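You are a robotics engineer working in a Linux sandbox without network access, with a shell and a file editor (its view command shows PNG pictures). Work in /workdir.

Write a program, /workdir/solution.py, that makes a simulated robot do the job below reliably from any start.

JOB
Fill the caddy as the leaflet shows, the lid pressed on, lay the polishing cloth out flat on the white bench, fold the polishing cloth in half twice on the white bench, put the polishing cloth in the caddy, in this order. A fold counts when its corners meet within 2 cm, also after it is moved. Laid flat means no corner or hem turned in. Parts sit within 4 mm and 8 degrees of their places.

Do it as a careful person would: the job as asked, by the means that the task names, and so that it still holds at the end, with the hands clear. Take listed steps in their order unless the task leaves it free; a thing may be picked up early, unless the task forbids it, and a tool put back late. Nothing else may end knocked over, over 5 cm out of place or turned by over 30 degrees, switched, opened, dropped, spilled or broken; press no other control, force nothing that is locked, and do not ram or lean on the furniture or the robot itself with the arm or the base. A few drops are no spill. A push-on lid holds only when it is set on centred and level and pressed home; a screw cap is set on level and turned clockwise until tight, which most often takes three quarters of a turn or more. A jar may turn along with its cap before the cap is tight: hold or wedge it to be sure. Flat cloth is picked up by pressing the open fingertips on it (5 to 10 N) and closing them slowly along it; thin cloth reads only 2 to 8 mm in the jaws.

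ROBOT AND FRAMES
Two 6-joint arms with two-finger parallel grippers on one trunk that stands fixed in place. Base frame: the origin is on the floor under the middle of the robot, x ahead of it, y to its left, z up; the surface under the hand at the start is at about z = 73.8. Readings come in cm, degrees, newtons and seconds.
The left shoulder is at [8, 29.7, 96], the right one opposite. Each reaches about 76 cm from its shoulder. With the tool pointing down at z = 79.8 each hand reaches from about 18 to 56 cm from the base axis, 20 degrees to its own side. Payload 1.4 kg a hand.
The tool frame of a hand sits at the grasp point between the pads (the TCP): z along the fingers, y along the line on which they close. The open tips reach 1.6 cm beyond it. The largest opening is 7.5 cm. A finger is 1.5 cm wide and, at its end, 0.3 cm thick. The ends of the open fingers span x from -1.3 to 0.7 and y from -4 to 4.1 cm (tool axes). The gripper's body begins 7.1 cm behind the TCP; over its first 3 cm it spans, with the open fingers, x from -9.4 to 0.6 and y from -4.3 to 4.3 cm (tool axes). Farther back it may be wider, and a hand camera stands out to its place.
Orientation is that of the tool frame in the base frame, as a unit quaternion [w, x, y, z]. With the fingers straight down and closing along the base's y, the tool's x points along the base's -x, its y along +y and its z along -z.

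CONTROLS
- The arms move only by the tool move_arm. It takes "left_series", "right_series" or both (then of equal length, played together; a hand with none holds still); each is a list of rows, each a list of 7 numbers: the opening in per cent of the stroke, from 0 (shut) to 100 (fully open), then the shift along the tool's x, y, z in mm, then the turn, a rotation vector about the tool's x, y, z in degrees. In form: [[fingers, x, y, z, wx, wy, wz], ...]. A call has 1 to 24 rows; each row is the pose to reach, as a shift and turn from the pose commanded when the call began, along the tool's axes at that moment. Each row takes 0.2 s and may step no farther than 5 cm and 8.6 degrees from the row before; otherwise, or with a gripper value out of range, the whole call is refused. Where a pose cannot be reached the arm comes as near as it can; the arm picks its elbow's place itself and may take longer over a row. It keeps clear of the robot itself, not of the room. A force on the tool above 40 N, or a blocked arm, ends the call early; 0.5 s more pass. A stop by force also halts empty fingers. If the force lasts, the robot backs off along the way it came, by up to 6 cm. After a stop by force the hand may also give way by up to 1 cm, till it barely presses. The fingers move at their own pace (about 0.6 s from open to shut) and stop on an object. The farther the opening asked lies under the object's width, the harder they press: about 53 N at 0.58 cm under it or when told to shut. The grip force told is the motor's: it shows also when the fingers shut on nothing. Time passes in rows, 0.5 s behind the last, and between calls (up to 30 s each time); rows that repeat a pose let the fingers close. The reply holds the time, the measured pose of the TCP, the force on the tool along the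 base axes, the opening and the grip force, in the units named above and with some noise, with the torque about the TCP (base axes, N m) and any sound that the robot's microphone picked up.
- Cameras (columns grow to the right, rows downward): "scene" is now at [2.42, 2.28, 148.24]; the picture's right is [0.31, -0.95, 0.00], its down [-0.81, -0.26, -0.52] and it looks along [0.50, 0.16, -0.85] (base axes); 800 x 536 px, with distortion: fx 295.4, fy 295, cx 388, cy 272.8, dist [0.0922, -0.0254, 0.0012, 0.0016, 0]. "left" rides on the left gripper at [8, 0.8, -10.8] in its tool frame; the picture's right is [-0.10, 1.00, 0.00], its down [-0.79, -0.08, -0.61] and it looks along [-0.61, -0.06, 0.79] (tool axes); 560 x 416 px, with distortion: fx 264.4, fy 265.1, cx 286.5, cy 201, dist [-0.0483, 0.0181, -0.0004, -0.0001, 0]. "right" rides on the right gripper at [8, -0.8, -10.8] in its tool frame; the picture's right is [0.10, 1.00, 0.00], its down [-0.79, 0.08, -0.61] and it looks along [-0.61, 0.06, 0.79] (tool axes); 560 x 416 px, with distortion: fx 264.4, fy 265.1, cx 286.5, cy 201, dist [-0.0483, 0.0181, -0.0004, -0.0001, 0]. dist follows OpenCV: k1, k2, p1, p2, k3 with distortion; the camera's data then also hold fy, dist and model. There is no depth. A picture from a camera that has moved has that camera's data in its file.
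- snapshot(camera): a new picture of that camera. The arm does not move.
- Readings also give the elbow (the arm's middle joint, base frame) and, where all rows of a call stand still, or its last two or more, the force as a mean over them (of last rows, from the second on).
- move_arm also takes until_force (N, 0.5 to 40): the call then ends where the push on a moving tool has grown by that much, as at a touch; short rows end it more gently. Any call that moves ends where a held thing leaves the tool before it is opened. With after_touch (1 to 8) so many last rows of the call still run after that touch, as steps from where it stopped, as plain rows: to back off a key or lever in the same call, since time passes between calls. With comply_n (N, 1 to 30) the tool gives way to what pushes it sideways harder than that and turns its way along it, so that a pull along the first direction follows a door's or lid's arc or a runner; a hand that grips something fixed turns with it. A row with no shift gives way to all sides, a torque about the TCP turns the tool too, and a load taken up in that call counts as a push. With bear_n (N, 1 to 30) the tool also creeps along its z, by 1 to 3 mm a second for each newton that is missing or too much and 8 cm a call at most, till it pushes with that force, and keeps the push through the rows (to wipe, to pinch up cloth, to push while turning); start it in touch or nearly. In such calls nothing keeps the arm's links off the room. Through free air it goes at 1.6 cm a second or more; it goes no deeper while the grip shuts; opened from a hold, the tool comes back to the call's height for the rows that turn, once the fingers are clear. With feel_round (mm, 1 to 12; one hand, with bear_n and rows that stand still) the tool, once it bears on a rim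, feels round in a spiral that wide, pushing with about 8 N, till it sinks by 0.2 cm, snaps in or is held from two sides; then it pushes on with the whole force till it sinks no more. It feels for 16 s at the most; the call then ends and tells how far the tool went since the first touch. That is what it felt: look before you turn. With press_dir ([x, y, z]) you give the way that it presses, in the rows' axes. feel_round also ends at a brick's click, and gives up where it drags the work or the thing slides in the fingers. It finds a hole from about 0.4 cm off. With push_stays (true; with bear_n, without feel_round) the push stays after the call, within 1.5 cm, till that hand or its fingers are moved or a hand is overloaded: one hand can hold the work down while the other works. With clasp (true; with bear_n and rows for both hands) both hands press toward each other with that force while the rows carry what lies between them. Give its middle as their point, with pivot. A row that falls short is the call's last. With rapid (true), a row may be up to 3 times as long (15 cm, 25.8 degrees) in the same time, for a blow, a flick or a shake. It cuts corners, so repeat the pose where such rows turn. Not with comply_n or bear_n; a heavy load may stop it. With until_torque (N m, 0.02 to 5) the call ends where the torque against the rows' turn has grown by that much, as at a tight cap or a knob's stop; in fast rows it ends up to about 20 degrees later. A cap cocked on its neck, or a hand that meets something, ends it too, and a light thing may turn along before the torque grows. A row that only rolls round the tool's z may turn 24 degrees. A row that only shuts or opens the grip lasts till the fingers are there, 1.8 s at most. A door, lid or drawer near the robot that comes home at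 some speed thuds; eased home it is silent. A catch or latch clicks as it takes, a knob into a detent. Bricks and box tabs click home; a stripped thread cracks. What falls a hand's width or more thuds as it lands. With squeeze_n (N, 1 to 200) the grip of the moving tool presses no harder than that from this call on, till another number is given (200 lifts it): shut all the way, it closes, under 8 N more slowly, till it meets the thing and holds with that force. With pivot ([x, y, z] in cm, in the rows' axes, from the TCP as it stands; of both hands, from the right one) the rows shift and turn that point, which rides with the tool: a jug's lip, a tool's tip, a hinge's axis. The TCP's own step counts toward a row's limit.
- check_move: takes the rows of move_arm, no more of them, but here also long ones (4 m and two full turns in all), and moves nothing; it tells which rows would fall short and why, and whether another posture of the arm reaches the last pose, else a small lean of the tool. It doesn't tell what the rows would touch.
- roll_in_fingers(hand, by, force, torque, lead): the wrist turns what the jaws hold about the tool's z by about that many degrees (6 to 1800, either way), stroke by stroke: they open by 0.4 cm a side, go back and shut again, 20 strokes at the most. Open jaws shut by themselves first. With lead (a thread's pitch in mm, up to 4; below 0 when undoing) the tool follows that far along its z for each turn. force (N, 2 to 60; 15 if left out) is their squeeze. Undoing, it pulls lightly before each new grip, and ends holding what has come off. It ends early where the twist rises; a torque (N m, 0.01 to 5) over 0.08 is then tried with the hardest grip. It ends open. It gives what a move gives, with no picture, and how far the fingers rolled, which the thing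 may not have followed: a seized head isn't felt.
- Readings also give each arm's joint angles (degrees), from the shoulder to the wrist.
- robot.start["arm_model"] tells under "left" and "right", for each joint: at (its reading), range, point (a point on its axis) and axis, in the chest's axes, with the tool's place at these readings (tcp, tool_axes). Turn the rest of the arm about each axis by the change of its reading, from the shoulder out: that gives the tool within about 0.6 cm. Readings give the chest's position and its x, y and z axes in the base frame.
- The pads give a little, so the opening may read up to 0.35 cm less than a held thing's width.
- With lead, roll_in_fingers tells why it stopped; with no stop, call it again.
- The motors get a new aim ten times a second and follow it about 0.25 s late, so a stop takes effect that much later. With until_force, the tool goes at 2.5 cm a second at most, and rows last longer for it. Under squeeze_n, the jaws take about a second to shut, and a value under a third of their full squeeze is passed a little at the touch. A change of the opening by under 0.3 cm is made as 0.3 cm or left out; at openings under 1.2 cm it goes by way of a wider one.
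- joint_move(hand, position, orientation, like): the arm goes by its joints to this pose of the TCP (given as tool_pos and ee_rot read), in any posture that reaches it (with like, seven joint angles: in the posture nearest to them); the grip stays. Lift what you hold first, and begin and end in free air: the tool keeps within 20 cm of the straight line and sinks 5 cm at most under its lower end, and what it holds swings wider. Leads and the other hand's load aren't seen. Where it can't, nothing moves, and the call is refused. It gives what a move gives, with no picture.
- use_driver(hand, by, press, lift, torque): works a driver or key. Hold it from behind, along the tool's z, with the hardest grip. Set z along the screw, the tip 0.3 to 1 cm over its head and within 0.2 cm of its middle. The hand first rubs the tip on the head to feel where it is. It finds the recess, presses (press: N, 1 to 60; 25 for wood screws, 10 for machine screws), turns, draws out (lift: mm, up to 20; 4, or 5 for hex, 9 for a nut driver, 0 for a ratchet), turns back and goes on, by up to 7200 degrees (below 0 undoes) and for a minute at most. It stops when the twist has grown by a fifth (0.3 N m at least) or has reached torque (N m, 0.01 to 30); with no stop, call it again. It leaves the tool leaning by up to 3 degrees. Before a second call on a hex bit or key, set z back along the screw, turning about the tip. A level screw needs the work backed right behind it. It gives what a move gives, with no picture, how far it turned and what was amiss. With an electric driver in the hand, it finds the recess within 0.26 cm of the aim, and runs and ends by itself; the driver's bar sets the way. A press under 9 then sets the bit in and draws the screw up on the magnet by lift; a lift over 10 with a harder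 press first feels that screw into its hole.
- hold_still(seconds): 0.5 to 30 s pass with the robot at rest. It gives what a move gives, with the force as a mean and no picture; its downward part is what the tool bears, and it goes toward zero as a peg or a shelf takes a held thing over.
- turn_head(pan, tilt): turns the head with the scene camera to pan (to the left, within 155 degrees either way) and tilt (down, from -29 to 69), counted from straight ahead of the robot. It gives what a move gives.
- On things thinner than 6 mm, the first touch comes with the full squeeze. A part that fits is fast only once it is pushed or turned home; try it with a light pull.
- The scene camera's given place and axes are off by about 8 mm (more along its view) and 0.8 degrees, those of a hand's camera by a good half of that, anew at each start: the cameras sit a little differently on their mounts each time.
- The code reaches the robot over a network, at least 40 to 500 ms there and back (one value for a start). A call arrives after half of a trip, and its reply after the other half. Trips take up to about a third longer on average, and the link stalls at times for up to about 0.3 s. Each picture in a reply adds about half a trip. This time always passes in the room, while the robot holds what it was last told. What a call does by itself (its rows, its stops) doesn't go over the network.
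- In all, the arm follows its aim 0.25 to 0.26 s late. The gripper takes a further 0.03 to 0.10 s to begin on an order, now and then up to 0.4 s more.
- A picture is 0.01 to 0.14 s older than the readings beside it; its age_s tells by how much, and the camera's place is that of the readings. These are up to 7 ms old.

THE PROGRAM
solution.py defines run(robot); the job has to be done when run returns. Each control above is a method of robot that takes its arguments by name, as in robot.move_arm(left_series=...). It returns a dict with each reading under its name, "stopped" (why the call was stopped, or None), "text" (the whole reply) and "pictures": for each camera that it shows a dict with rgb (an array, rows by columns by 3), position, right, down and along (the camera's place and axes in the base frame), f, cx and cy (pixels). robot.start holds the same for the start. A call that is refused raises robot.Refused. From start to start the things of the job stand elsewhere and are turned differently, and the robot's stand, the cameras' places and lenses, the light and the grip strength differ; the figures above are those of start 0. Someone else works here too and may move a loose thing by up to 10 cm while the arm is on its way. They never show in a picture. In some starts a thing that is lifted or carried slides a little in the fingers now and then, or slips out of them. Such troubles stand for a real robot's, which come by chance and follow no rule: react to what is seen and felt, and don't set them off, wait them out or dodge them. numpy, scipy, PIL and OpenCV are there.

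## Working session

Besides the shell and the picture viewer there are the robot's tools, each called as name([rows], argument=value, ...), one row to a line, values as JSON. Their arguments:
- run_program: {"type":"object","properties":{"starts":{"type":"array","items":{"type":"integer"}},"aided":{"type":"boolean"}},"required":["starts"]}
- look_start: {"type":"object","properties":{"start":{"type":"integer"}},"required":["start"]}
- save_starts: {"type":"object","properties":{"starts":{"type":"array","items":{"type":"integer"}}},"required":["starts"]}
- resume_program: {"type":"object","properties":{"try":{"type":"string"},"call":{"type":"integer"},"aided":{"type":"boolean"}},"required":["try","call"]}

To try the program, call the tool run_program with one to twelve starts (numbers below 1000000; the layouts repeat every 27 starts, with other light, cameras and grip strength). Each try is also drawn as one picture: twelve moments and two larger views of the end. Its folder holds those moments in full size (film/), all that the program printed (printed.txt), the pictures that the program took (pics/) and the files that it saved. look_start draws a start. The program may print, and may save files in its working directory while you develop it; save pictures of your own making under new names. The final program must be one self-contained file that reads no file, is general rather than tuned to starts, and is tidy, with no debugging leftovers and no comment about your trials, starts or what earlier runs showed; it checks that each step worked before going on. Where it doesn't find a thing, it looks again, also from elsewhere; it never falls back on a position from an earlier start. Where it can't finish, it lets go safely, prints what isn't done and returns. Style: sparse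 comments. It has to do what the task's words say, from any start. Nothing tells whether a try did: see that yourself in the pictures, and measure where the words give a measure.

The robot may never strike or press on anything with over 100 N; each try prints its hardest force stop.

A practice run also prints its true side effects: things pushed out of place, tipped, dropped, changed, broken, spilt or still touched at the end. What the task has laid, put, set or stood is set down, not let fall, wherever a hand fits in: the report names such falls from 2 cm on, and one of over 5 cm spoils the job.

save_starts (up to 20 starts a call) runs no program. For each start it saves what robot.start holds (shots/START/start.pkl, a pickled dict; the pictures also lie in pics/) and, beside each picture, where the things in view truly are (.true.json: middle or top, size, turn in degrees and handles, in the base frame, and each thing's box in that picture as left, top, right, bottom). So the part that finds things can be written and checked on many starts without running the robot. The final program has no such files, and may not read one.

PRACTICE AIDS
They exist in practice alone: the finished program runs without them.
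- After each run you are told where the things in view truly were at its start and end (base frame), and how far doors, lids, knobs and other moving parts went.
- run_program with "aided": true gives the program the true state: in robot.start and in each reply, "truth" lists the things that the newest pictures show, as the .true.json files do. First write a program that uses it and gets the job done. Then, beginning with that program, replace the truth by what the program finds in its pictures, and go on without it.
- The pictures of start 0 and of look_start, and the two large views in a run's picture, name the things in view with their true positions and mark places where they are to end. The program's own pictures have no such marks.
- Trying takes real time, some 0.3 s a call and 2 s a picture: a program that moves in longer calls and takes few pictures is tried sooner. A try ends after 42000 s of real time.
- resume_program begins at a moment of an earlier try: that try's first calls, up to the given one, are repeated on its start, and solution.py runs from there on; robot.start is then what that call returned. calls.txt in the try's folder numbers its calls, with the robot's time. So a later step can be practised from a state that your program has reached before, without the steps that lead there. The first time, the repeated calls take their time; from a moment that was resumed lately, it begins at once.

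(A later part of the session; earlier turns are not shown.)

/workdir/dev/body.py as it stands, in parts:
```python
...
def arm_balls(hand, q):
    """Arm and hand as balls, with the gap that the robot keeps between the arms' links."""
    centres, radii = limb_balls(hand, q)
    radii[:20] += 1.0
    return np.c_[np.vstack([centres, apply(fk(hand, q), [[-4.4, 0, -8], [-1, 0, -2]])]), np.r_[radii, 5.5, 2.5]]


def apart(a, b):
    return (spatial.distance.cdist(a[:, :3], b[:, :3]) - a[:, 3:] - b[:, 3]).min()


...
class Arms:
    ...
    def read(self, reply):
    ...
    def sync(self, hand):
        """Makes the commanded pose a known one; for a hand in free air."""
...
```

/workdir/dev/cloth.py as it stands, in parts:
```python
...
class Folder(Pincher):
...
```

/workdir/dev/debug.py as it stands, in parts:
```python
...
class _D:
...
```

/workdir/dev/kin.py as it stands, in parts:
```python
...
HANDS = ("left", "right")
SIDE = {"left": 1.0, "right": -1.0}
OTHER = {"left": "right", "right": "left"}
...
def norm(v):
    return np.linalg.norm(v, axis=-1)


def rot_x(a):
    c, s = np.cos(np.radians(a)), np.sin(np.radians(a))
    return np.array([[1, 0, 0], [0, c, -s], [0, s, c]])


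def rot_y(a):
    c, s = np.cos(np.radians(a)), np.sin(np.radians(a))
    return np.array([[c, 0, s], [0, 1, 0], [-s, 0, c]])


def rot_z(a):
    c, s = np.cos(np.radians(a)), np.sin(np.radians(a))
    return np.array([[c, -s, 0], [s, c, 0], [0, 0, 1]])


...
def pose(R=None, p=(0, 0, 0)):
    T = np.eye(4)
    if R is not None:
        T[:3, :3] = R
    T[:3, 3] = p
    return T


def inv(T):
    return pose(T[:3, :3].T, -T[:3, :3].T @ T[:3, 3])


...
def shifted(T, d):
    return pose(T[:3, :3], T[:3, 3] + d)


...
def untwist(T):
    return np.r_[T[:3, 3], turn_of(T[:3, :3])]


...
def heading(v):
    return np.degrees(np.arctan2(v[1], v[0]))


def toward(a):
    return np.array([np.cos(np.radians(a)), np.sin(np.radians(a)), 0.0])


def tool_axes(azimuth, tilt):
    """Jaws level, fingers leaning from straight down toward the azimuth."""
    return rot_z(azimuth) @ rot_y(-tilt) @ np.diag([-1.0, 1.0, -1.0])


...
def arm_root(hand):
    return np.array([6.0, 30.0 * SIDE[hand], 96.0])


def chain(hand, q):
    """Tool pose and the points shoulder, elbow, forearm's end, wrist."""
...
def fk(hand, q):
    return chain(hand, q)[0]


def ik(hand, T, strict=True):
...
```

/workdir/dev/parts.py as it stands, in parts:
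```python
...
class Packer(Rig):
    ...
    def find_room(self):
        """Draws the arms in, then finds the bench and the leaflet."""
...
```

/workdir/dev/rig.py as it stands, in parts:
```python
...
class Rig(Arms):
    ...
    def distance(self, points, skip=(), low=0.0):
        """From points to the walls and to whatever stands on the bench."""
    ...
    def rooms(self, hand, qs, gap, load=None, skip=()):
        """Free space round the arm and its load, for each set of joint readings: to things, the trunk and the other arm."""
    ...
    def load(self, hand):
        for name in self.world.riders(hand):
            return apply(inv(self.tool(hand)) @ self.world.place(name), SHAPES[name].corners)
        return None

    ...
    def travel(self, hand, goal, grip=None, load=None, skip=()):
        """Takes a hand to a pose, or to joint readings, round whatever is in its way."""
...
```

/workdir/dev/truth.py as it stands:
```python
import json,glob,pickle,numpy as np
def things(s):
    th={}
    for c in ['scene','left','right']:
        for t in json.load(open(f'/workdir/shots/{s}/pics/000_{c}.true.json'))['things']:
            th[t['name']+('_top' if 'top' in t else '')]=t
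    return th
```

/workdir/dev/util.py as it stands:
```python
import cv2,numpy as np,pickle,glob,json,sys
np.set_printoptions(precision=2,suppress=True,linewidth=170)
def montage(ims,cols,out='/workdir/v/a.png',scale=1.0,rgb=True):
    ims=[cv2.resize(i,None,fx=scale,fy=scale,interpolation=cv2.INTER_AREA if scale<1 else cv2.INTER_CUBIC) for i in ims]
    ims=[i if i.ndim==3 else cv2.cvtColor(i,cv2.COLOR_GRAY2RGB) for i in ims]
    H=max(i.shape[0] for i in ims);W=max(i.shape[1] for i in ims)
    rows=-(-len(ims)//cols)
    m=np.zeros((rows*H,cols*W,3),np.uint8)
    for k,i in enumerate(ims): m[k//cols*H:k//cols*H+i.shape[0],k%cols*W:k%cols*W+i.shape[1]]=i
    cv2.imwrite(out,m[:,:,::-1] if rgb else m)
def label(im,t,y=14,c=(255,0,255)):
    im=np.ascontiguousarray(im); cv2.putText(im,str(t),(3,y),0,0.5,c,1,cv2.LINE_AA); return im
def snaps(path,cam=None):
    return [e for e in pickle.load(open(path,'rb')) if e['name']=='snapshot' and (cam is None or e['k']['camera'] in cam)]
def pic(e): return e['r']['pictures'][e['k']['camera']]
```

```bash
cd /workdir/dev; cat t38.py; cat build.py; ls *.py | tr '\n' ' '; cat lib.py | head -50; grep -h -m3 "would fall short" -r /workdir/runs/*/calls.txt 2>/dev/null | head -3 | cut -c1-600; ls /workdir
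```

```text
from lib import *
from collections import Counter
ev,ok=pickle.load(open('ev.pkl','rb'))
N=np.r_[np.repeat(['upper','elbow','fore','wrist','motor','stalk','cam'],5),['palm','fing']]
def pair(q):
    a,b=(arm_balls(h,q[h]) for h in HANDS);D=spatial.distance.cdist(a[:,:3],b[:,:3])-a[:,3:]-b[:,3];i,j=np.unravel_index(D.argmin(),D.shape);return D.min(),N[i]+'-'+N[j]
G={}
for d,n,h,b,q in ev:
    if 'meet the other arm' in b:
        v,p=pair(q);G.setdefault(p,{}).setdefault(d,[]).append(v)
for p,x in G.items(): print(p,np.sort([np.min(v) for v in x.values()]).round(1))
O={}
for q in ok[::2]:
    if norm(fk('left',q['left'])[:3,3]-fk('right',q['right'])[:3,3])<45:
        v,p=pair(q)
        if v<3: O.setdefault(p,[]).append(v)
for p,x in O.items(): print('ok',p,len(x),np.percentile(x,[0,5,25]).round(1))
import sys,re,os
mods=['kin','view','shapes','body','world','find','rig','parts']+[m for m in ('outline','hands','cloth') if os.path.exists(f'/workdir/dev/{m}.py')]
final=sys.argv[1]=='final'
src=''.join(open(f'/workdir/dev/{m}.py').read() for m in mods+(['job'] if final else sys.argv[1:]+['cdbg','debug']))
if final: src=re.sub(r'(?m)^ *dbg\(.*\n','',src)
compile(src,'solution.py','exec')
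open('/workdir/solution.py','w').write(src);print(src.count('\n'),'lines')
arm0.py body.py build.py c1.py c2.py c3.py c4.py c5.py c6.py c7.py cal1.py cal2.py cal3.py cal3b.py cal4.py cal5.py cdbg.py cdbg_old.py cloth.py cloth_b.py cloth_c.py cloth_mid.py cloth_old.py cloth_pinch.py debug.py e1.py e10.py e11.py e2.py e20.py e21.py e22.py e23.py e24.py e25.py e26.py e27.py e28.py e29.py e3.py e30.py e31.py e32.py e33.py e34.py e35.py e36.py e37.py e38.py e39.py e4.py e5.py e6.py e7.py e8.py e9.py e_.py ed.py ex.py find.py ft.py gs.py h1.py h2.py h3.py hands.py hands_c.py hands_mid.py hands_pinch.py hz.py job.py k0.py kin.py lib.py mkstate.py opt.py outline.py p1.py parts.py pz.py r0.py rig.py rp.py sh.py shapes.py state.py t1.py t10.py t11.py t12.py t13.py t14.py t15.py t16.py t17.py t18.py t19.py t2.py t20.py t21.py t22.py t23.py t24.py t25.py t3.py t30.py t31.py t32.py t33.py t34.py t35.py t36.py t37.py t38.py t39.py t4.py t5.py t6.py t7.py t8.py t9.py tr.py truth.py util.py view.py world.py x0.py x1.py x2.py x3.py x4.py x5.py x6.py x7.py zm.py zo.py import sys,time,os; sys.path.insert(0,'/workdir/dev')
from util import *
from truth import things
MODS=[m for m in ('kin','view','shapes','body','world','find','rig','parts','outline','hands','cloth','job') if os.path.exists(f'/workdir/dev/{m}.py')]
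def dbg(*a,**k): pass
for m in MODS: exec(compile(open(f'/workdir/dev/{m}.py').read(),f'/workdir/dev/{m}.py','exec'))
NAMES={'tin':'beeswax tin','lid':'tin lid','brush':'round wax brush','flask':'small oil flask','cork':'cork block','stand':'brush stand','caddy':'caddy'}
def joints(st,h):
    a=st[h+'_joint angles'];s=SIDE[h]
    return np.array([-s*a[0],a[1],a[3],a[4],s*(a[5]-90),-s*a[6]])
def mask_robot(v,st):
    B=inv(v.T);m=v.hull(apply(B,SHELF.corners+SHELF_AT),3)
    for h in HANDS:
        q=joints(st,h)
        for a,b,r in limbs(h,q): m|=v.hull(apply(B,np.vstack([a+BALL*(r+.7),b+BALL*(r+.7)])),3)
        for P in gripper_parts(7.5): m|=v.hull(apply(B@fk(h,q),P),5)
    v.clear=~m
def draw(v,shape,T,im,c=(255,0,255)):
    _,px,_=edge_pixels(v,shape,T)
    for p in np.round(px).astype(int): im[p[1],p[0]]=c
def run_dir(n,s): return f'/workdir/runs/{int(n):03d}_start{s}'
_R={}
def replies(d):
    if d not in _R: _R[d]=pickle.load(open(d+'/replies.pkl','rb'))
    return _R[d]
def looks(d): return [k for k,r in enumerate(replies(d)) if r[0]=='snapshot']
def get_view(d,n):
    name,k,r=replies(d)[n];cam=k['camera'];p=dict(r['pictures'][cam])
    F=[f for f in sorted(glob.glob(d+'/pics/*.png'),key=lambda f:int(os.path.basename(f).split('_')[0])) if not os.path.basename(f).startswith('000')]
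    L=looks(d);p['rgb']=cv2.imread(F[L.index(n)-len(L)])[:,:,::-1].copy()
    v=View(p);v.hand=None if cam=='scene' else cam;i=v.info=r.get('view');v.n=n
    if i:
        v.T=i['T'];v.white=i['white'];v.clear=np.unpackbits(i['clear'])[:v.height*v.width].reshape(v.height,v.width)>0
    t=r.get('truth');v.truth={x['name']+('_top' if 'top' in x else ''):x for x in ((t['things'] if isinstance(t,dict) else t) if t else [])}
    return v
dev
pics
runs
shots
solution.py
start0
v
```

```bash
cd /workdir/dev; cat t37.py; PYTHONPATH=. python - <<'E'
from lib import *
from collections import Counter
ev,ok=pickle.load(open('ev.pkl','rb'))
print(len(ev),len(ok))
import re
C=Counter(re.sub(r'[-\d.]+','#',b) for d,n,h,b,q in ev)
for k,v in C.most_common(12): print(v,k[:300])
E
grep -l check_move *.py; cat debug.py | head -70
```

```text
from lib import *
import re
ev=[];ok=[]
for d in sorted(glob.glob('/workdir/runs/*')):
    if not os.path.exists(d+'/replies.pkl'): continue
    try: R=pickle.load(open(d+'/replies.pkl','rb'))
    except Exception: continue
    for n,x in enumerate(R):
        if len(x)!=3: continue
        name,k,r=x
        if name!='move_arm' or 'left_joint angles' not in r: continue
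        q={h:joints(r,h) for h in HANDS}
        o=[(a.split()[0],b) for a,b in r.items() if 'out of reach' in a]
        for h,b in o: ev.append((d.split('/')[-1],n,h,b,q))
        if r.get('stopped') and 'left the tool' not in r['stopped'] and 'grown' not in r['stopped']: ev.append((d.split('/')[-1],n,'left' if 'left hand' in r['stopped'] else 'right',r['stopped'],q))
        if not o: ok.append(q)
pickle.dump((ev,ok),open('ev.pkl','wb'));print(len(ev),len(ok))
seen=set()
for d,n,h,b,q in ev:
    if ('joint' in b or 'blocked' in b or 'posture' in b or 'stretched' in b) and int(d[:3])>=46 and (d,h,b[-60:-45]) not in seen and (d,n-2) not in seen:
        print(d,n,h[0],q[h].round().astype(int),re.sub(r'\(1 is at the shoulder\)|row \d+ \(|degrees|; the commanded.*','',b)[:70])
    seen.add((d,n))
e3.py


import time as _time, pickle as _pickle, os as _os, traceback as _tb
np.set_printoptions(precision=2, suppress=True, linewidth=200)
_N = {'tin':'beeswax tin','lid':'tin lid','brush':'round wax brush','flask':'small oil flask','cork':'cork block','stand':'brush stand','caddy':'caddy','cloth':'polishing cloth'}
class _D:
    log = None; calls = 0; truth = {}; clock = 0; replies = []; last = {}; notes = []; mates = {}
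class Spy:
    def __init__(self, robot):
        self.r = robot; self.start = robot.start; self.Refused = robot.Refused; self.note(robot.start, 'start', {})
    def note(self, r, name, k):
        t = r.get('truth')
        for x in ((t['things'] if isinstance(t, dict) else t) if t else []):
            _D.truth[x['name'] + ('_top' if 'top' in x else '')] = x
        _D.clock = r.get('clock', _D.clock); _D.last = r
        slim = {a: b for a, b in r.items() if a not in ('pictures', 'text')}
        slim['pictures'] = {c: {a: b for a, b in p.items() if a != 'rgb'} for c, p in r.get('pictures', {}).items()}
        _D.replies.append((name, k, slim))
        odd = {a: b for a, b in slim.items() if b and not a.startswith(('left_', 'right_', 'chest', 'head', 'clock', 'truth', 'pictures', 'arm_model')) and 'joints allow' not in a and 'stops so far' not in a}
        if odd and _D.calls > getattr(_D, 'quiet', 0): _D.quiet = _D.calls + 6 * ('stopped' not in odd); say('  !', str(odd).replace(' hand out of reach, approached as far as the arm can', '')[:110])
    def __getattr__(self, name):
        def f(**k):
            if _time.time() - _D.t0 > globals().get('LIMIT', 3000): raise KeyError('time')
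            r = getattr(self.r, name)(**k); _D.calls += 1; self.note(r, name, k); return r
        return f
def say(*a):
    if _D.log is None: _D.log = open('log.txt', 'w')
    print('%d %.0fs' % (_D.calls, _D.clock), *[('%.2f' % x if isinstance(x, float) else x) for x in a], file=_D.log, flush=True)
def _err(rig, name):
    t = _D.truth.get(_N.get(name))
    if t is None or name not in rig.world.on: return ''
    return 'err %s' % (apply(rig.world.place(name), UP * SHAPES[name].height / 2) - t['centre'])
def dbg(kind, rig, *a):
    if kind == 'follow':
        paths, why = a
        say('    follow', *['%s n%d %s' % (h[0], len(p), rig.q[h] - p[-1][0]) for h, p in paths.items()], why or '')
    elif kind == 'look':
        a[0].n = _D.calls; _D.view = a[0]
        _D.replies[-1][2]['view'] = dict(T=a[0].T, white=getattr(a[0], 'white', None), q=dict(rig.q), bench=rig.bench if 'bench' in rig.world.slot else None, tools={h: rig.tool(h) for h in HANDS}, gaps={h: rig.gap(h) for h in HANDS}, clear=np.packbits(a[0].clear), things={n: rig.world.place(n) for n in rig.world.on})
    elif kind == 'observe':
        view, name, support = a
        say('   obs', view.hand, name, float(support), _err(rig, name))
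        if support < 0.62:
            im = view.rgb.copy(); im[~view.clear] //= 2
            for p in np.round(edge_pixels(view, SHAPES[name], inv(view.T) @ rig.world.place(name))[1]).astype(int): im[p[1]:p[1] + 2, p[0]:p[0] + 2] = (255, 0, 255)
            cv2.imwrite('o%03d_%s.jpg' % (view.n, name), im[:, :, ::-1])
    elif kind == 'track': say('  track', a[0].hand, a[1], float(a[2]), a[3] is not None and a[3][:3, 3], a[3] is not None and a[3][2, 2] < .9 and 'LYING')
    elif kind == 'route': say('   route', a[0], a[1], float(a[2]), a[3])
    elif kind == 'plan':
        b = a[1]; say('PLAN', a[0], float(b[0]), *((b[1], b[2].tilt, b[2].azimuth, b[3], b[4] is not None and b[4][:3, 3]) if len(b) > 2 else a[2:]))
    elif kind == 'at': say('  at', a[1], (rig.tool(a[0]) - a[2])[:3, 3], rig.state[a[0] + '_wrist_force'])
    elif kind == 'align': say('  align', *a)
    elif kind == 'say': say('  ', a[1], rig.tool(a[0])[:3, 3], rig.gap(a[0]), rig.state[a[0] + '_wrist_force'])
    elif kind == 'slip': say('SLIP', a[0]); _D.notes.append('%d:%s' % (_D.calls, a[0]))
    elif kind == 'stage':
        say('STAGE', *a); _D.notes.append('%s@%d' % (a[0], _D.calls))
        _pickle.dump({k: v.__dict__ if k == 'world' else v for k, v in rig.__dict__.items() if k not in ('robot', 'state')}, open('state_%s.pkl' % a[0], 'wb'))
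    elif kind == 'image': cv2.imwrite('c%03d_%s.jpg' % (_D.calls, a[0]), a[1][:, :, ::-1])
    elif 'dbg_' + kind in globals(): globals()['dbg_' + kind](rig, *a)
    else: say(kind, *a)
_run = run
def run(robot):
    t = _D.t0 = _time.time()
    try:
        _run(Spy(robot))
    except Exception:
        say(_tb.format_exc()); print(_tb.format_exc().splitlines()[-1])
    print(' '.join(_D.notes)[-400:], 'real %.0fs' % (_time.time() - t))
    _pickle.dump(_D.replies, open('replies.pkl', 'wb'))Traceback (most recent call last):
  File "<stdin>", line 1, in <module>
  File "/workdir/dev/lib.py", line 2, in <module>
    from util import *
  File "/workdir/dev/util.py", line 1, in <module>
    import cv2,numpy as np,pickle,glob,json,sys
ModuleNotFoundError: No module named 'cv2'
```

```bash
cd /workdir/dev; echo $PYTHONPATH; cat > t40.py <<'E'
from lib import *
from collections import Counter
ev,ok=pickle.load(open('ev.pkl','rb'))
print(len(ev),len(ok))
import re
C=Counter(re.sub(r'[-\d.]+','#',b) for d,n,h,b,q in ev)
for k,v in C.most_common(14): print(v,k[:260])
E
python t40.py; cat e3.py | head -30
```

```text
1400 41692
651 row # (row #: the arm would meet the robot's body; short by # cm and # degrees)
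393 row # (row #: the arm would meet the other arm; short by # cm and # degrees)
249 row # (row #: joint # at its end (# is at the shoulder); short by # cm and # degrees)
33 row # (row #: the arm can't take that pose from this posture; short by # cm and # degrees)
17 stopped in row # (left hand): the force on the tool passed its limit at # N (the readings are from after the stop); the commanded pose is now the measured one
13 stopped in row # (left hand): the arm was blocked; the commanded pose is now the measured one
11 row # (row #: joint #, # at its end (# is at the shoulder); short by # cm and # degrees)
8 row # (row #: the arm is stretched; short by # cm and # degrees)
4 stopped in row # (left hand): the arm was blocked (arm near the other arm); the commanded pose is now the measured one
3 stopped in row # (right hand): the force on the tool passed its limit at # N (the readings are from after the stop); the commanded pose is now the measured one
3 stopped in row # (left hand): the arm was blocked (hand on something outside); the commanded pose is now the measured one
3 stopped in row # (left hand): the arm was blocked (hand on the robot's body); the commanded pose is now the measured one
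3 stopped in row # (left hand): the arm was blocked (arm near the robot's body); the commanded pose is now the measured one
3 stopped in row # (left hand): the force on the tool passed its limit at # N (the readings are from after the stop) (hand on the other arm); the commanded pose is now the measured one
def run(robot):
    r = Rig(robot)
    h='right'
    q0=r.q(h)
    for d in ([0,5,0,0,0,0],[0,0,-5,0,0,0],[0,0,0,-8,0,0],[0,4,-6,0,0,0],[0,4,-6,-5,0,0],[0,20,-40,-5,0,0]):
        t=untwist(inv(r.aim[h])@fk(h,q0+d))
        a=robot.check_move(right_series=[[100.,*(t[:3]*10).tolist(),*t[3:].tolist()]])
        print(d,{k:v for k,v in a.items() if k not in('truth','text','pictures')})
```

```bash
cd /workdir/dev; cat > e40.py <<'E'


def run(robot):
    rig = Folder(robot)
    rig.find_room()
    for h in HANDS:
        rig.travel(h, np.array([-8 * SIDE[h], 5, 95, 70, 0, 0.]))
        rig.sync(h)
    rng = np.random.default_rng(int(abs(robot.start['left_tool_pos'][0] * 1000 + robot.start['right_tool_pos'][1] * 37)))
    out = []
    def rows(h, qs):
        B = inv(fk(h, rig.order[h]))
        return [np.r_[100, untwist(B @ fk(h, q)) * np.repeat([10, 1], 3)].tolist() for q in qs]
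    def sample(h, p):
        ahead = heading(p - arm_root(h))
        R = rot_z(ahead + rng.uniform(-115, 115)) @ rot_x(rng.choice([0, 1]) * rng.uniform(-50, 50)) @ tool_axes(0, rng.uniform(-30, 46))
        return ik(h, pose(R, p))
    t0 = _time.time()
    while _time.time() - t0 < 330:
        try:
            if rng.random() < 0.6:
                for _ in range(3000):
                    mid = np.array([rng.uniform(22, 55), rng.uniform(-25, 40), rng.choice([76, 76, rng.uniform(76, 120)])])
                    d = toward(rng.uniform(-20, 200)) * rng.uniform(4, 18)
                    q = {h: sample(h, mid + d * SIDE[h]) for h in HANDS}
                    if any(v is None for v in q.values()): continue
                    if min(rig.rooms(h, [q[h]], 7)[0, 1] for h in HANDS) < 2: continue
                    if -5 < apart(*(arm_balls(h, q[h]) for h in HANDS)) < -2: break
                for k in range(2, 40):
                    q0 = {h: q[h] + [k * SIDE[h], 0, 0, 0, 0, 0] for h in HANDS}
                    if apart(*(arm_balls(h, q0[h]) for h in HANDS)) > 8: break
                ways = {h: np.linspace(q0[h], q[h], 20) for h in HANDS}
            else:
                h = HANDS[rng.integers(2)]
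                for _ in range(3000):
                    p = np.array([rng.uniform(12, 40), SIDE[h] * rng.uniform(-20, 55), rng.choice([76, 76, rng.uniform(76, 120)])])
                    q = sample(h, p)
                    if q is None or not -7 < rig.rooms(h, [q], 7)[0, 1] < -2: continue
                    qs = [ik(h, shifted(fk(h, q), [x, 0, 0])) for x in np.linspace(12, 0, 20)]
                    if all(v is not None for v in qs): break
                ways = {h: np.array(qs), OTHER[h]: np.array([[40 * SIDE[OTHER[h]], 5, 95, 70, 0, 0.]] * 20)}
            a = robot.check_move(**{h + '_series': rows(h, w) for h, w in ways.items()})
            out.append((ways, {k: v for k, v in a.items() if k not in ('truth', 'pictures')}))
        except robot.Refused as e:
            out.append((None, str(e)))
    _D.replies = []
    _pickle.dump(out, open('cm.pkl', 'wb')); print(len(out))
E
python build.py e40
```

```text
3013 lines
```

run_program(starts=[0,1,3,4,5,6], aided=true)

```text
start 0: the program ran to its end; ended at 147 s after 1031 calls; force stops 0; side effects: none; picture: runs/115_start0/film.png
truly, at the start (base frame, cm): caddy middle [46.2, -12.1, 75.3], turned -82.0 degrees; beeswax tin middle [56.1, 29.7, 76.0], turned 144.0 degrees; round wax brush middle [44.3, 9.9, 79.3], turned -113.0 degrees; small oil flask middle [62.3, 19.0, 77.9], turned -163.0 degrees; cork block middle [32.2, 19.9, 76.2], turned 8.0 degrees; tin lid middle [47.4, 19.7, 74.3], turned -8.0 degrees; polishing cloth middle [40.2, 47.3, 75.9], its own corners [[43.9, 43.3, 73.9], [48.3, 48.9, 75.6], [37.1, 49.9, 78.7], [27.5, 44.0, 73.9]], 22% lying open; white bench top [57.0, 19.7, 73.8], turned -81.0 degrees; caddy top [42.2, -12.6, 74.4], turned -82.0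 degrees; brush stand middle [52.2, 5.8, 75.0], turned -81.0 degrees
truly, at the end (base frame, cm): caddy middle [46.2, -12.1, 75.3], turned -82.0 degrees; beeswax tin middle [56.1, 29.7, 76.0], turned 144.0 degrees; round wax brush middle [44.3, 9.9, 79.3], turned -113.0 degrees; small oil flask middle [62.3, 19.0, 77.9], turned -163.0 degrees; cork block middle [32.2, 19.9, 76.2], turned 8.0 degrees; tin lid middle [47.4, 19.7, 74.3], turned -8.0 degrees; polishing cloth middle [40.2, 47.3, 75.9], its own corners [[43.9, 43.3, 73.9], [48.3, 48.9, 75.6], [37.1, 49.9, 78.7], [27.5, 44.0, 73.9]], 22% lying open; white bench top [57.0, 19.7, 73.8], turned -81.0 degrees; caddy top [42.2, -12.6, 74.4], turned -82.0 degrees; brush stand middle [52.2, 5.8, 75.0], turned -81.0 degrees; sawdust sack middle [43.6, -59.9, 82.9]; leaflet middle [76.8, 28.8, 87.1], turned -86.0 degrees
1020
 real 355s

start 1: the program ran to its end; ended at 244 s after 748 calls; force stops 0; side effects: none; picture: runs/115_start1/film.png
truly, at the start (base frame, cm): caddy middle [57.6, -25.3, 76.1], turned 84.0 degrees; beeswax tin middle [39.9, 17.4, 76.8], turned 6.0 degrees; round wax brush middle [66.3, 0.0, 80.1], turned 35.0 degrees; small oil flask middle [38.0, -6.7, 78.8], turned 163.0 degrees; cork block middle [42.2, 6.4, 77.0], turned 29.0 degrees; tin lid middle [54.7, 7.5, 75.2], turned -123.0 degrees; polishing cloth middle [43.7, 34.3, 77.0], its own corners [[47.2, 31.8, 74.7], [53.9, 35.9, 76.3], [45.5, 39.7, 76.5], [31.7, 33.5, 74.7]], 21% lying open; white bench top [63.7, 6.3, 74.6], turned -85.0 degrees; caddy top [61.6, -25.8, 75.2], turned 84.0 degrees; brush stand middle [63.5, -3.5, 75.8], turned -76.0 degrees
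truly, at the end (base frame, cm): caddy middle [57.6, -25.3, 76.1], turned 84.0 degrees; beeswax tin middle [39.9, 17.4, 76.8], turned 6.0 degrees; round wax brush middle [66.3, 0.0, 80.1], turned 35.0 degrees; small oil flask middle [38.0, -6.7, 78.8], turned 163.0 degrees; cork block middle [42.2, 6.4, 77.0], turned 29.0 degrees; tin lid middle [54.7, 7.5, 75.2], turned -123.0 degrees; polishing cloth middle [43.7, 34.3, 77.0], its own corners [[47.2, 31.8, 74.7], [53.9, 35.9, 76.3], [45.5, 39.7, 76.5], [31.7, 33.5, 74.7]], 21% lying open; white bench top [63.7, 6.3, 74.6], turned -85.0 degrees; caddy top [61.6, -25.8, 75.2], turned 84.0 degrees; brush stand middle [63.5, -3.5, 75.8], turned -76.0 degrees
739
 real 354s

start 3: the program ran to its end; ended at 245 s after 737 calls; force stops 0; side effects: none; picture: runs/115_start3/film.png
truly, at the start (base frame, cm): caddy middle [38.9, -30.1, 74.5], turned -96.0 degrees; beeswax tin middle [38.7, -8.6, 75.2], turned 177.0 degrees; round wax brush middle [37.3, -0.1, 78.5], turned -103.0 degrees; small oil flask middle [54.3, -4.5, 77.2], turned -39.0 degrees; cork block middle [45.6, -13.1, 75.4], turned -171.0 degrees; tin lid middle [63.9, 1.7, 73.6], turned 84.0 degrees; polishing cloth middle [48.8, 32.1, 75.2], its own corners [[54.7, 28.9, 73.1], [58.0, 35.3, 74.0], [48.8, 36.9, 77.3], [39.2, 24.1, 73.2]], 19% lying open; white bench top [60.6, -2.1, 73.0], turned -96.0 degrees; caddy top [34.9, -29.7, 73.6], turned -96.0 degrees; brush stand middle [52.3, -14.2, 74.2], turned -96.0 degrees
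truly, at the end (base frame, cm): caddy middle [38.9, -30.1, 74.5], turned -96.0 degrees; beeswax tin middle [38.7, -8.6, 75.2], turned 177.0 degrees; round wax brush middle [37.3, -0.1, 78.5], turned -103.0 degrees; small oil flask middle [54.3, -4.5, 77.2], turned -39.0 degrees; cork block middle [45.6, -13.1, 75.4], turned -171.0 degrees; tin lid middle [63.9, 1.7, 73.6], turned 84.0 degrees; polishing cloth middle [48.8, 32.1, 75.2], its own corners [[54.7, 28.9, 73.1], [58.0, 35.3, 74.0], [48.8, 36.9, 77.3], [39.2, 24.1, 73.2]], 19% lying open; white bench top [60.6, -2.1, 73.0], turned -96.0 degrees; caddy top [34.9, -29.7, 73.6], turned -96.0 degrees; brush stand middle [52.3, -14.2, 74.2], turned -96.0 degrees
728
 real 355s

start 4: the program ran to its end; ended at 235 s after 765 calls; force stops 0; side effects: none; picture: runs/115_start4/film.png
truly, at the start (base frame, cm): caddy middle [43.0, -33.7, 74.8], turned -100.0 degrees; beeswax tin middle [32.7, -2.9, 75.5], turned -146.0 degrees; round wax brush middle [33.4, 7.2, 78.8], turned 91.0 degrees; small oil flask middle [59.5, 1.8, 77.4], turned -46.0 degrees; cork block middle [51.6, -3.2, 75.7], turned 156.0 degrees; tin lid middle [61.3, -7.7, 73.8], turned 1.0 degrees; polishing cloth middle [48.0, 27.1, 75.3], its own corners [[50.8, 25.7, 73.3], [57.2, 31.7, 74.9], [47.4, 32.2, 76.4], [33.8, 25.1, 73.3]], 27% lying open; white bench top [59.0, -2.8, 73.3], turned -95.0 degrees; caddy top [39.1, -32.9, 73.8], turned -100.0 degrees; brush stand middle [51.0, -15.2, 74.5], turned -95.0 degrees; leaflet middle [77.3, -15.7, 86.5], turned -90.0 degrees
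truly, at the end (base frame, cm): caddy middle [43.0, -33.7, 74.8], turned -100.0 degrees; beeswax tin middle [32.7, -2.9, 75.5], turned -146.0 degrees; round wax brush middle [33.4, 7.2, 78.8], turned 91.0 degrees; small oil flask middle [59.5, 1.8, 77.4], turned -46.0 degrees; cork block middle [51.6, -3.2, 75.7], turned 156.0 degrees; tin lid middle [61.3, -7.7, 73.8], turned 1.0 degrees; polishing cloth middle [48.0, 27.1, 75.3], its own corners [[50.8, 25.7, 73.3], [57.2, 31.7, 74.9], [47.4, 32.2, 76.4], [33.8, 25.1, 73.3]], 27% lying open; white bench top [59.0, -2.8, 73.3], turned -95.0 degrees; caddy top [39.1, -32.9, 73.8], turned -100.0 degrees; brush stand middle [51.0, -15.2, 74.5], turned -95.0 degrees
756
 real 357s

start 5: the program ran to its end; ended at 234 s after 786 calls; force stops 0; side effects: none; picture: runs/115_start5/film.png
truly, at the start (base frame, cm): caddy middle [41.3, -33.6, 74.8], turned 82.0 degrees; beeswax tin middle [36.0, -6.9, 75.5], turned -151.0 degrees; round wax brush middle [48.0, -3.4, 78.8], turned -29.0 degrees; small oil flask middle [54.6, -7.8, 77.4], turned 40.0 degrees; cork block middle [49.5, 14.8, 75.7], turned 135.0 degrees; tin lid middle [58.4, 6.0, 73.8], turned -155.0 degrees; polishing cloth middle [47.6, 24.6, 75.1], its own corners [[51.6, 23.0, 73.4], [56.2, 28.1, 75.2], [45.0, 24.9, 77.6], [37.8, 20.8, 73.4]], 24% lying open; white bench top [57.1, -2.8, 73.3], turned -97.0 degrees; caddy top [45.3, -34.2, 73.9], turned 82.0 degrees; brush stand middle [48.7, -14.9, 74.5], turned -97.0 degrees
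truly, at the end (base frame, cm): caddy middle [41.3, -33.6, 74.8], turned 82.0 degrees; beeswax tin middle [36.0, -6.9, 75.5], turned -151.0 degrees; round wax brush middle [48.0, -3.4, 78.8], turned -29.0 degrees; small oil flask middle [54.6, -7.8, 77.4], turned 40.0 degrees; cork block middle [49.5, 14.8, 75.7], turned 135.0 degrees; tin lid middle [58.4, 6.0, 73.8], turned -155.0 degrees; polishing cloth middle [47.6, 24.6, 75.1], its own corners [[51.6, 23.0, 73.4], [56.2, 28.1, 75.2], [45.0, 24.9, 77.6], [37.8, 20.8, 73.4]], 24% lying open; white bench top [57.1, -2.8, 73.3], turned -97.0 degrees; caddy top [45.3, -34.2, 73.9], turned 82.0 degrees; brush stand middle [48.7, -14.9, 74.5], turned -97.0 degrees
777
 real 353s

start 6: the program ran to its end; ended at 183 s after 922 calls; force stops 0; side effects: none; picture: runs/115_start6/film.png
truly, at the start (base frame, cm): caddy middle [41.1, -39.0, 76.3], turned -96.0 degrees; beeswax tin middle [47.1, -10.5, 77.0], turned -134.0 degrees; round wax brush middle [55.7, -23.1, 80.3], turned -132.0 degrees; small oil flask middle [50.2, 0.3, 79.0], turned -85.0 degrees; cork block middle [42.8, 7.1, 77.2], turned 31.0 degrees; tin lid middle [31.5, -5.5, 75.4], turned 1.0 degrees; polishing cloth middle [41.5, 18.8, 76.9], its own corners [[45.2, 16.0, 74.9], [50.5, 23.3, 75.0], [39.0, 19.3, 80.3], [30.4, 14.9, 74.9]], 26% lying open; white bench top [58.0, -11.7, 74.8], turned -102.0 degrees; caddy top [37.1, -38.6, 75.4], turned -96.0 degrees; brush stand middle [48.6, -23.0, 76.0], turned -102.0 degrees
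truly, at the end (base frame, cm): caddy middle [41.1, -39.0, 76.3], turned -96.0 degrees; beeswax tin middle [47.1, -10.5, 77.0], turned -134.0 degrees; round wax brush middle [55.7, -23.1, 80.3], turned -132.0 degrees; small oil flask middle [50.2, 0.3, 79.0], turned -85.0 degrees; cork block middle [42.8, 7.1, 77.2], turned 31.0 degrees; tin lid middle [31.5, -5.5, 75.4], turned 1.0 degrees; polishing cloth middle [41.5, 18.8, 76.9], its own corners [[45.2, 16.0, 74.9], [50.5, 23.3, 75.0], [39.0, 19.3, 80.3], [30.4, 14.9, 74.9]], 26% lying open; white bench top [58.0, -11.7, 74.8], turned -102.0 degrees; caddy top [37.1, -38.6, 75.4], turned -96.0 degrees; brush stand middle [48.6, -23.0, 76.0], turned -102.0 degrees
913
 real 356s
```

```bash
cd /workdir/dev; cat > t41.py <<'E'
from lib import *
import re
from collections import Counter
A=sum([pickle.load(open(f,'rb')) for f in glob.glob('/workdir/runs/115_*/cm.pkl')],[])
print(len(A),sum(a is None for a,b in A))
for a,b in A[:4]: print(str({k:v for k,v in b.items() if k!='text'})[:500] if a else b)
E
python t41.py
```

```text
4933 0
{'stopped': None, 'every row is in reach': ''}
{'stopped': None, 'right hand would fall short': "row 17, 18, 19, 20 (row 17: the arm would meet the robot's body; short by 0.8 cm and 0.0 degrees; no clear posture reaches the last pose from here)"}
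{'stopped': None, 'every row is in reach': ''}
{'stopped': None, 'left hand would fall short': 'row 19, 20 (row 19: the arm would meet the other arm; short by 0.7 cm and 1.0 degrees; another posture of the arm reaches the last pose)', 'right hand would fall short': 'row 20 (row 20: the arm would meet the other arm; short by 0.5 cm and 1.0 degrees; another posture of the arm reaches the last pose)'}
```

```bash
cd /workdir/dev; cat > t41.py <<'E'
from lib import *
import re
from collections import Counter
np.set_printoptions(precision=1,suppress=True,linewidth=200)
A=sum([pickle.load(open(f,'rb')) for f in glob.glob('/workdir/runs/115_*/cm.pkl')],[])
arm=[];body=[];C=Counter()
for w,r in A:
    f=[]
    for h in HANDS:
        t=r.get(h+' hand would fall short')
        if t:
            m=re.search(r'\(row (\d+): ([^;]*);',t);f.append((int(m.group(1)),h,m.group(2)))
    mv=[h for h in HANDS if np.abs(w[h][0]-w[h][-1]).max()>1e-6]
    k,h,why=min(f) if f else (21,None,'ok')
    C[len(mv),re.sub(r'\d','#',why),k==1]+=1
    if k==1: continue
    Q=lambda i:np.array([w[h][i] for h in HANDS])
    if len(mv)==2:
        arm.append((Q(k-2),0))
        if 'other arm' in why: arm.append((Q(k-1),1))
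    else:
        q=w[mv[0]]*([1]*6 if mv[0]=='left' else [-1,1,1,1,-1,-1])
        body.append((q[k-2],0))
        if 'body' in why: body.append((q[k-1],1))
for k,v in C.most_common(): print(v,k)
pickle.dump((arm,body),open('cm.pkl','wb'))
N=np.r_[np.repeat(['upper','elbow','fore','wrist','motor','stalk','cam'],5),['palm','fing']]
G={}
for q,y in arm:
    a,b=(arm_balls(h,v) for h,v in zip(HANDS,q));D=spatial.distance.cdist(a[:,:3],b[:,:3])-a[:,3:]-b[:,3];i,j=np.unravel_index(D.argmin(),D.shape)
    G.setdefault('-'.join(sorted([N[i],N[j]])),[[],[]])[y].append(D.min())
for p,(f,b) in sorted(G.items(),key=lambda x:-len(x[1][0]))[:18]: print(p,len(f),len(b),'free',np.percentile(f,[1,50]) if f else '', 'blocked',np.percentile(b,[5,50,95,100]) if b else '')
E
python t41.py
```

```text
1723 (2, 'ok', False)
1462 (1, "the arm would meet the robot's body", False)
1235 (2, 'the arm would meet the other arm', False)
290 (1, 'ok', False)
221 (1, "the arm would meet the robot's body", True)
1 (1, 'joint # at its end (# is at the shoulder)', True)
1 (2, "the arm would meet the robot's body", False)
wrist-wrist 739 333 free [-4.9 -2.3] blocked [-2.3  0.8  2.5  4.5]
palm-palm 675 220 free [-4.9 -2.8] blocked [-3.7 -1.   1.4  3. ]
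cam-palm 532 167 free [-5.  -2.9] blocked [-4.7 -2.4  1.   2.9]
palm-wrist 296 159 free [-5. -1.] blocked [-2.   0.2  4.8  6.2]
fore-wrist 260 138 free [-4.9 -2.3] blocked [-3.8  0.   1.8  2.8]
cam-wrist 228 126 free [-4.9 -1.9] blocked [-2.8 -1.3  3.5  4.2]
palm-stalk 67 25 free [-5.1 -3.4] blocked [-4.4 -2.6 -0.5  0.4]
elbow-wrist 62 34 free [-4.9 -2.1] blocked [-2.5 -1.8  0.7  0.9]
fore-fore 21 2 free [-4.9 -3.9] blocked [-3.1 -2.7 -2.3 -2.2]
cam-fing 14 9 free [-2.8 -1.7] blocked [-2.8 -1.6 -0.8 -0.7]
stalk-wrist 14 0 free [-4.9 -3.5] blocked 
cam-motor 10 3 free [-3.9 -3.2] blocked [-4.4 -3.3 -2.8 -2.7]
elbow-fore 9 3 free [-3.8 -2.4] blocked [-2.4 -2.3 -2.1 -2.1]
cam-cam 7 3 free [-2.5  0.7] blocked [-1.5  1.8  2.1  2.2]
fing-palm 7 3 free [-3.1 -2.2] blocked [-2.1 -0.4  3.2  3.6]
cam-stalk 6 5 free [-0.7  0.1] blocked [-1.  -0.2  2.3  2.7]
upper-wrist 6 2 free [-3.9 -3.2] blocked [-0.5 -0.   0.5  0.5]
motor-stalk 2 0 free [-3.3 -2.9] blocked 
```

```bash
cd /workdir/dev; cat > t42.py <<'E'
from lib import *
np.set_printoptions(precision=1,suppress=True,linewidth=200)
arm,body=pickle.load(open('cm.pkl','rb'))
def frames(h,q):
    T,(s,e,f,w)=chain(h,q);R=rot_z(q[0])
    return np.array([pose(R@rot_y(q[1]),s),pose(R@rot_y(q[1]+q[2]-90),e),pose(R@rot_y(q[1]+q[2]+q[3]-90),f),T])
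if __name__=='__main__':
  F=np.array([[frames(h,v) for h,v in zip(HANDS,q)] for q,y in arm]);Y=np.array([y for q,y in arm])*2-1.
  for init in ([(0,0,0,20,5),(1,4,0,4,5),(1,11,0,6,5),(1,18,0,6,5),(1,24,0,6,5),(2,7,0,0,4),(2,7,0,4,4),(3,-4,0,-13,4),(3,-4,0,-8,4),(3,-2,0,-4,3),(3,0,0,0,2),(3,8,0,-11,2)],):
    L=np.array([b[0] for b in init]);x0=np.array([b[1:] for b in init],float)
    R=F[:,:,L,:3,:3];t=F[:,:,L,:3,3]
    def dist(x):
        P=np.einsum('nhbij,bj->nhbi',R,x[:,:3])+t
        V=P[:,0,:,None]-P[:,1,None];n=norm(V);return n-x[:,3,None]-x[:,3],V/n[...,None]
    def f(v,s,w):
        x=v.reshape(-1,4);D,U=dist(x);m=D.min((1,2),keepdims=True);E=np.exp(-(D-m)/s);Z=E.sum((1,2),keepdims=True);d=(m-s*np.log(Z))[:,0,0];W=E/Z
        z=Y*d/w;loss=np.logaddexp(0,z).sum();W=W*(Y/w/(1+np.exp(-z)))[:,None,None]
        g=np.zeros_like(x);g[:,3]=-W.sum((0,1))-W.sum((0,2));WU=W[...,None]*U
        g[:,:3]=np.einsum('nbi,nbij->bj',WU.sum(2),R[:,0])-np.einsum('nbi,nbij->bj',WU.sum(1),R[:,1])
        return loss+.05*((x-x0)**2).sum(),(g+.1*(x-x0)).ravel()
    v=x0.ravel()
    for s,w in ((.6,1),(.2,.4),(.05,.25)):
        v=optimize.minimize(f,v,(s,w),jac=True,method='L-BFGS-B',options=dict(maxiter=120)).x
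        d=dist(v.reshape(-1,4))[0].min((1,2));print('free',np.percentile(d[Y<0],[0,1,5]),'blocked',np.percentile(d[Y>0],[50,95,99,100]))
    print(np.c_[L,v.reshape(-1,4)])
E
time python t42.py
```

```text
Traceback (most recent call last):
  File "/workdir/dev/t42.py", line 23, in <module>
    v=optimize.minimize(f,v,(s,w),jac=True,method='L-BFGS-B',options=dict(maxiter=120)).x
      ~~~~~~~~~~~~~~~~~^^^^^^^^^^^^^^^^^^^^^^^^^^^^^^^^^^^^^^^^^^^^^^^^^^^^^^^^^^^^^^^^
  File "/workdir/dev/t42.py", line 16, in f
    x=v.reshape(-1,4);D,U=dist(x);m=D.min((1,2),keepdims=True);E=np.exp(-(D-m)/s);Z=E.sum((1,2),keepdims=True);d=(m-s*np.log(Z))[:,0,0];W=E/Z
                          ~~~~^^^
  File "/workdir/dev/t42.py", line 13, in dist
    P=np.einsum('nhbij,bj->nhbi',R,x[:,:3])+t
      ~~~~~~~~~~~~~~~~~~~~~~~~~~~~~~~~~~~~~^~
ValueError: operands could not be broadcast together with shapes (4194,2,12,3) (12,4194,2,3) 

real	0m0.914s
user	0m1.057s
sys	0m0.036s
```

```bash
cd /workdir/dev; sed -i 's/R=F\[:,:,L,:3,:3\];t=F\[:,:,L,:3,3\]/R=F[:,:,L][...,:3,:3];t=F[:,:,L][...,:3,3]/' t42.py; time python t42.py
```

```text
free [-2.5 -1.1 -0.5] blocked [0.9 3.2 4.2 6.5]
free [-2.9 -1.5 -0.9] blocked [0.4 2.5 3.6 5.8]
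free [-2.8 -1.6 -1. ] blocked [0.3 2.5 3.6 5.7]
[[  0.    5.5  -3.5  23.3   2.4]
 [  1.    9.2   0.2  -4.7   1.8]
 [  1.   14.9  -3.1   1.3   1.8]
 [  1.   24.5   0.1   5.2   1.5]
 [  1.   33.8  -0.3  12.7   1. ]
 [  2.    4.6  -0.3   4.6   1.1]
 [  2.    7.2  -0.8  12.6   1.6]
 [  3.   -3.7  -0.4 -17.2   0.8]
 [  3.  -16.4  -0.4 -10.6   1.2]
 [  3.   -5.2   0.  -10.8   0.6]
 [  3.   -2.8  -0.   -3.6   2.4]
 [  3.    9.8  -1.1 -16.6   1.7]]
real	0m17.964s
user	0m33.110s
sys	0m0.909s
```

```bash
cd /workdir/dev; python - <<'E'
import re
s=open('t42.py').read()
s=re.sub(r"  for init in .*\n","  for init in ([(0,0,0,24,3)]+[(1,x,0,z,2) for x,z in ((0,0),(8,6),(16,6),(24,6))]+[(2,x,y,z,2) for x,y,z in ((0,3,0),(0,-3,0),(3,0,5),(7,0,6),(7,0,11),(7,0,0),(7,0,-3))]+[(3,x,y,z,1.5) for x,y,z in ((-4,0,-14),(-8,3,-9),(-8,-3,-9),(-1,3,-9),(-1,-3,-9),(-2,3,-4),(-2,-3,-4),(0,3,0),(0,-3,0),(8,0,-11),(8,0,-16),(3,0,-14))],):\n",s)
s=s.replace("((.6,1),(.2,.4),(.05,.25))","((.3,.6),(.1,.3))")
s+="""    D=dist(v.reshape(-1,4))[0]
    for i in np.argsort(-d*(Y>0))[:10]: print(d[i].round(1),np.unravel_index(D[i].argmin(),D[i].shape)*np.array(1),arm[i][0].ravel().round(),(arm[i][0]-arm[i-1][0])[0,0].round(2))
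"""
open('t42.py','w').write(s)
E
time python t42.py
```

```text
free [-2.  -0.9 -0.4] blocked [0.4 1.8 2.6 3.9]
free [-2.1 -1.1 -0.6] blocked [0.2 1.6 2.3 3.2]
[[  0.    4.7  -0.5  25.4   2.3]
 [  1.    2.6   0.2   1.1   2.1]
 [  1.    7.6   0.2   3.7   1.9]
 [  1.   18.2  -0.2   7.    1.2]
 [  1.   26.4   0.    4.2   0.6]
 [  2.   -2.3   4.3   4.3   0.4]
 [  2.   -3.6  -3.1   6.4   0.3]
 [  2.    2.4  -0.3  11.8   1.2]
 [  2.    9.7  -0.1   4.3   0.5]
 [  2.    8.    0.   12.8   1.3]
 [  2.    5.4   0.    4.7   0.9]
 [  2.    5.    0.5  -2.9   0.7]
 [  3.   -5.3   0.5 -16.7   0.6]
 [  3.  -14.3   3.2  -8.1   1. ]
 [  3.  -13.9  -5.8  -7.    1. ]
 [  3.    3.5   1.7  -9.9   0.4]
 [  3.   -1.2  -0.3 -15.    0.1]
 [  3.   -1.5   4.5  -6.    0.4]
 [  3.   -4.1   0.1  -7.1   0.7]
 [  3.    0.    2.5  -1.8   0.9]
 [  3.   -2.2  -6.7   1.1   0.7]
 [  3.    7.6   3.  -12.5   0.5]
 [  3.   11.6  -2.4 -16.6   1.1]
 [  3.    6.   -1.6 -14.3   0.6]]
3.2 [14  5] [-52.  50.  91.  -0.  23. -30.  14.  60.  93.  79.  -6.  64.] -0.63
3.1 [3 2] [-54.  67.  59.  76.   1.   2.  33.  70.  49.  42. -38.  61.] -1.0
3.1 [ 9 13] [-36.  53.  81.  61.   7. -61.  24.  66.  55.  64.  31. -49.] -0.63
3.1 [ 7 18] [-34.  56.  87.  67.  12.  68.  25.  81.  26.  73.  39. -44.] -0.74
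3.0 [0 3] [-34.  66.  53.  61.  12. -87.  68.  63.  68.  61. -23. -62.] -1.32
2.9 [23  5] [-41.  76.  33.  51.   1.  -3.  30.  54. 103.  67.  -8. -67.] -0.53
2.9 [13 12] [-25.  65.  55.  51. -19. 108.  28.  64.  74.  33. -50. -19.] -0.47
2.9 [18  9] [-32.  31.  86.  42. -12.  29.  45.  33.  93.  82.  -8. -71.] -1.0
2.9 [22  5] [  -2.   44.  122.  -22.  -21. -100.   46.   73.   45.   75.  -16.  -48.] -0.95
2.8 [6 0] [-57.  78.  39.  77. -34.  -1.  26.  74.  39.  64. -14. -37.] -0.89
real	0m44.666s
user	1m4.379s
sys	0m4.500s
```

```bash
cd /workdir/dev; cat > t43.py <<'E'
from lib import *
import re
np.set_printoptions(precision=1,suppress=True,linewidth=200)
A=sum([pickle.load(open(f,'rb')) for f in glob.glob('/workdir/runs/115_*/cm.pkl')],[])
X={h:[] for h in HANDS};K=[]
for w,r in A:
    ks={}
    for h in HANDS:
        t=r.get(h+' hand would fall short','')
        if 'other arm' in t:
            k=int(re.search(r'\(row (\d+):',t).group(1))-1;o=OTHER[h];ks[h]=k
            a=arm_balls(h,w[h][k])
            X[h].append([apart(a,arm_balls(o,q)) for q in (np.array([-8*SIDE[o],5,95,70,0,0.]),w[o][k-1],w[o][k],w[o][-1])])
    if ks: K.append((ks.get('left',-1),ks.get('right',-1)))
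for h in HANDS: print(h,len(X[h]));print(np.percentile(X[h],[2,25,50,75,98],axis=0).T)
print(K[:40])
E
python t43.py
```

```text
left 809
[[ 4.  13.6 20.5 28.1 38.2]
 [-4.5 -2.  -0.2  1.2  3.8]
 [-4.5 -2.2 -0.6  0.9  3.4]
 [-9.1 -3.2 -1.9 -0.3  2.5]]
right 692
[[ 3.2 14.8 22.1 28.7 38.4]
 [-4.4 -1.9 -0.5  0.8  3.3]
 [-4.4 -2.2 -0.8  0.6  3.1]
 [-8.6 -3.2 -1.8 -0.3  2.9]]
[(18, 19), (-1, 17), (15, -1), (17, -1), (9, 10), (15, -1), (-1, 14), (-1, 12), (14, 16), (14, -1), (-1, 13), (-1, 11), (11, 6), (14, -1), (-1, 10), (-1, 14), (12, -1), (-1, 10), (18, -1), (12, -1), (7, -1), (14, -1), (11, -1), (9, -1), (14, -1), (-1, 12), (8, -1), (14, -1), (-1, 17), (10, -1), (11, -1), (16, 18), (18, -1), (-1, 14), (10, -1), (19, -1), (14, 12), (8, -1), (13, -1), (-1, 15)]
```

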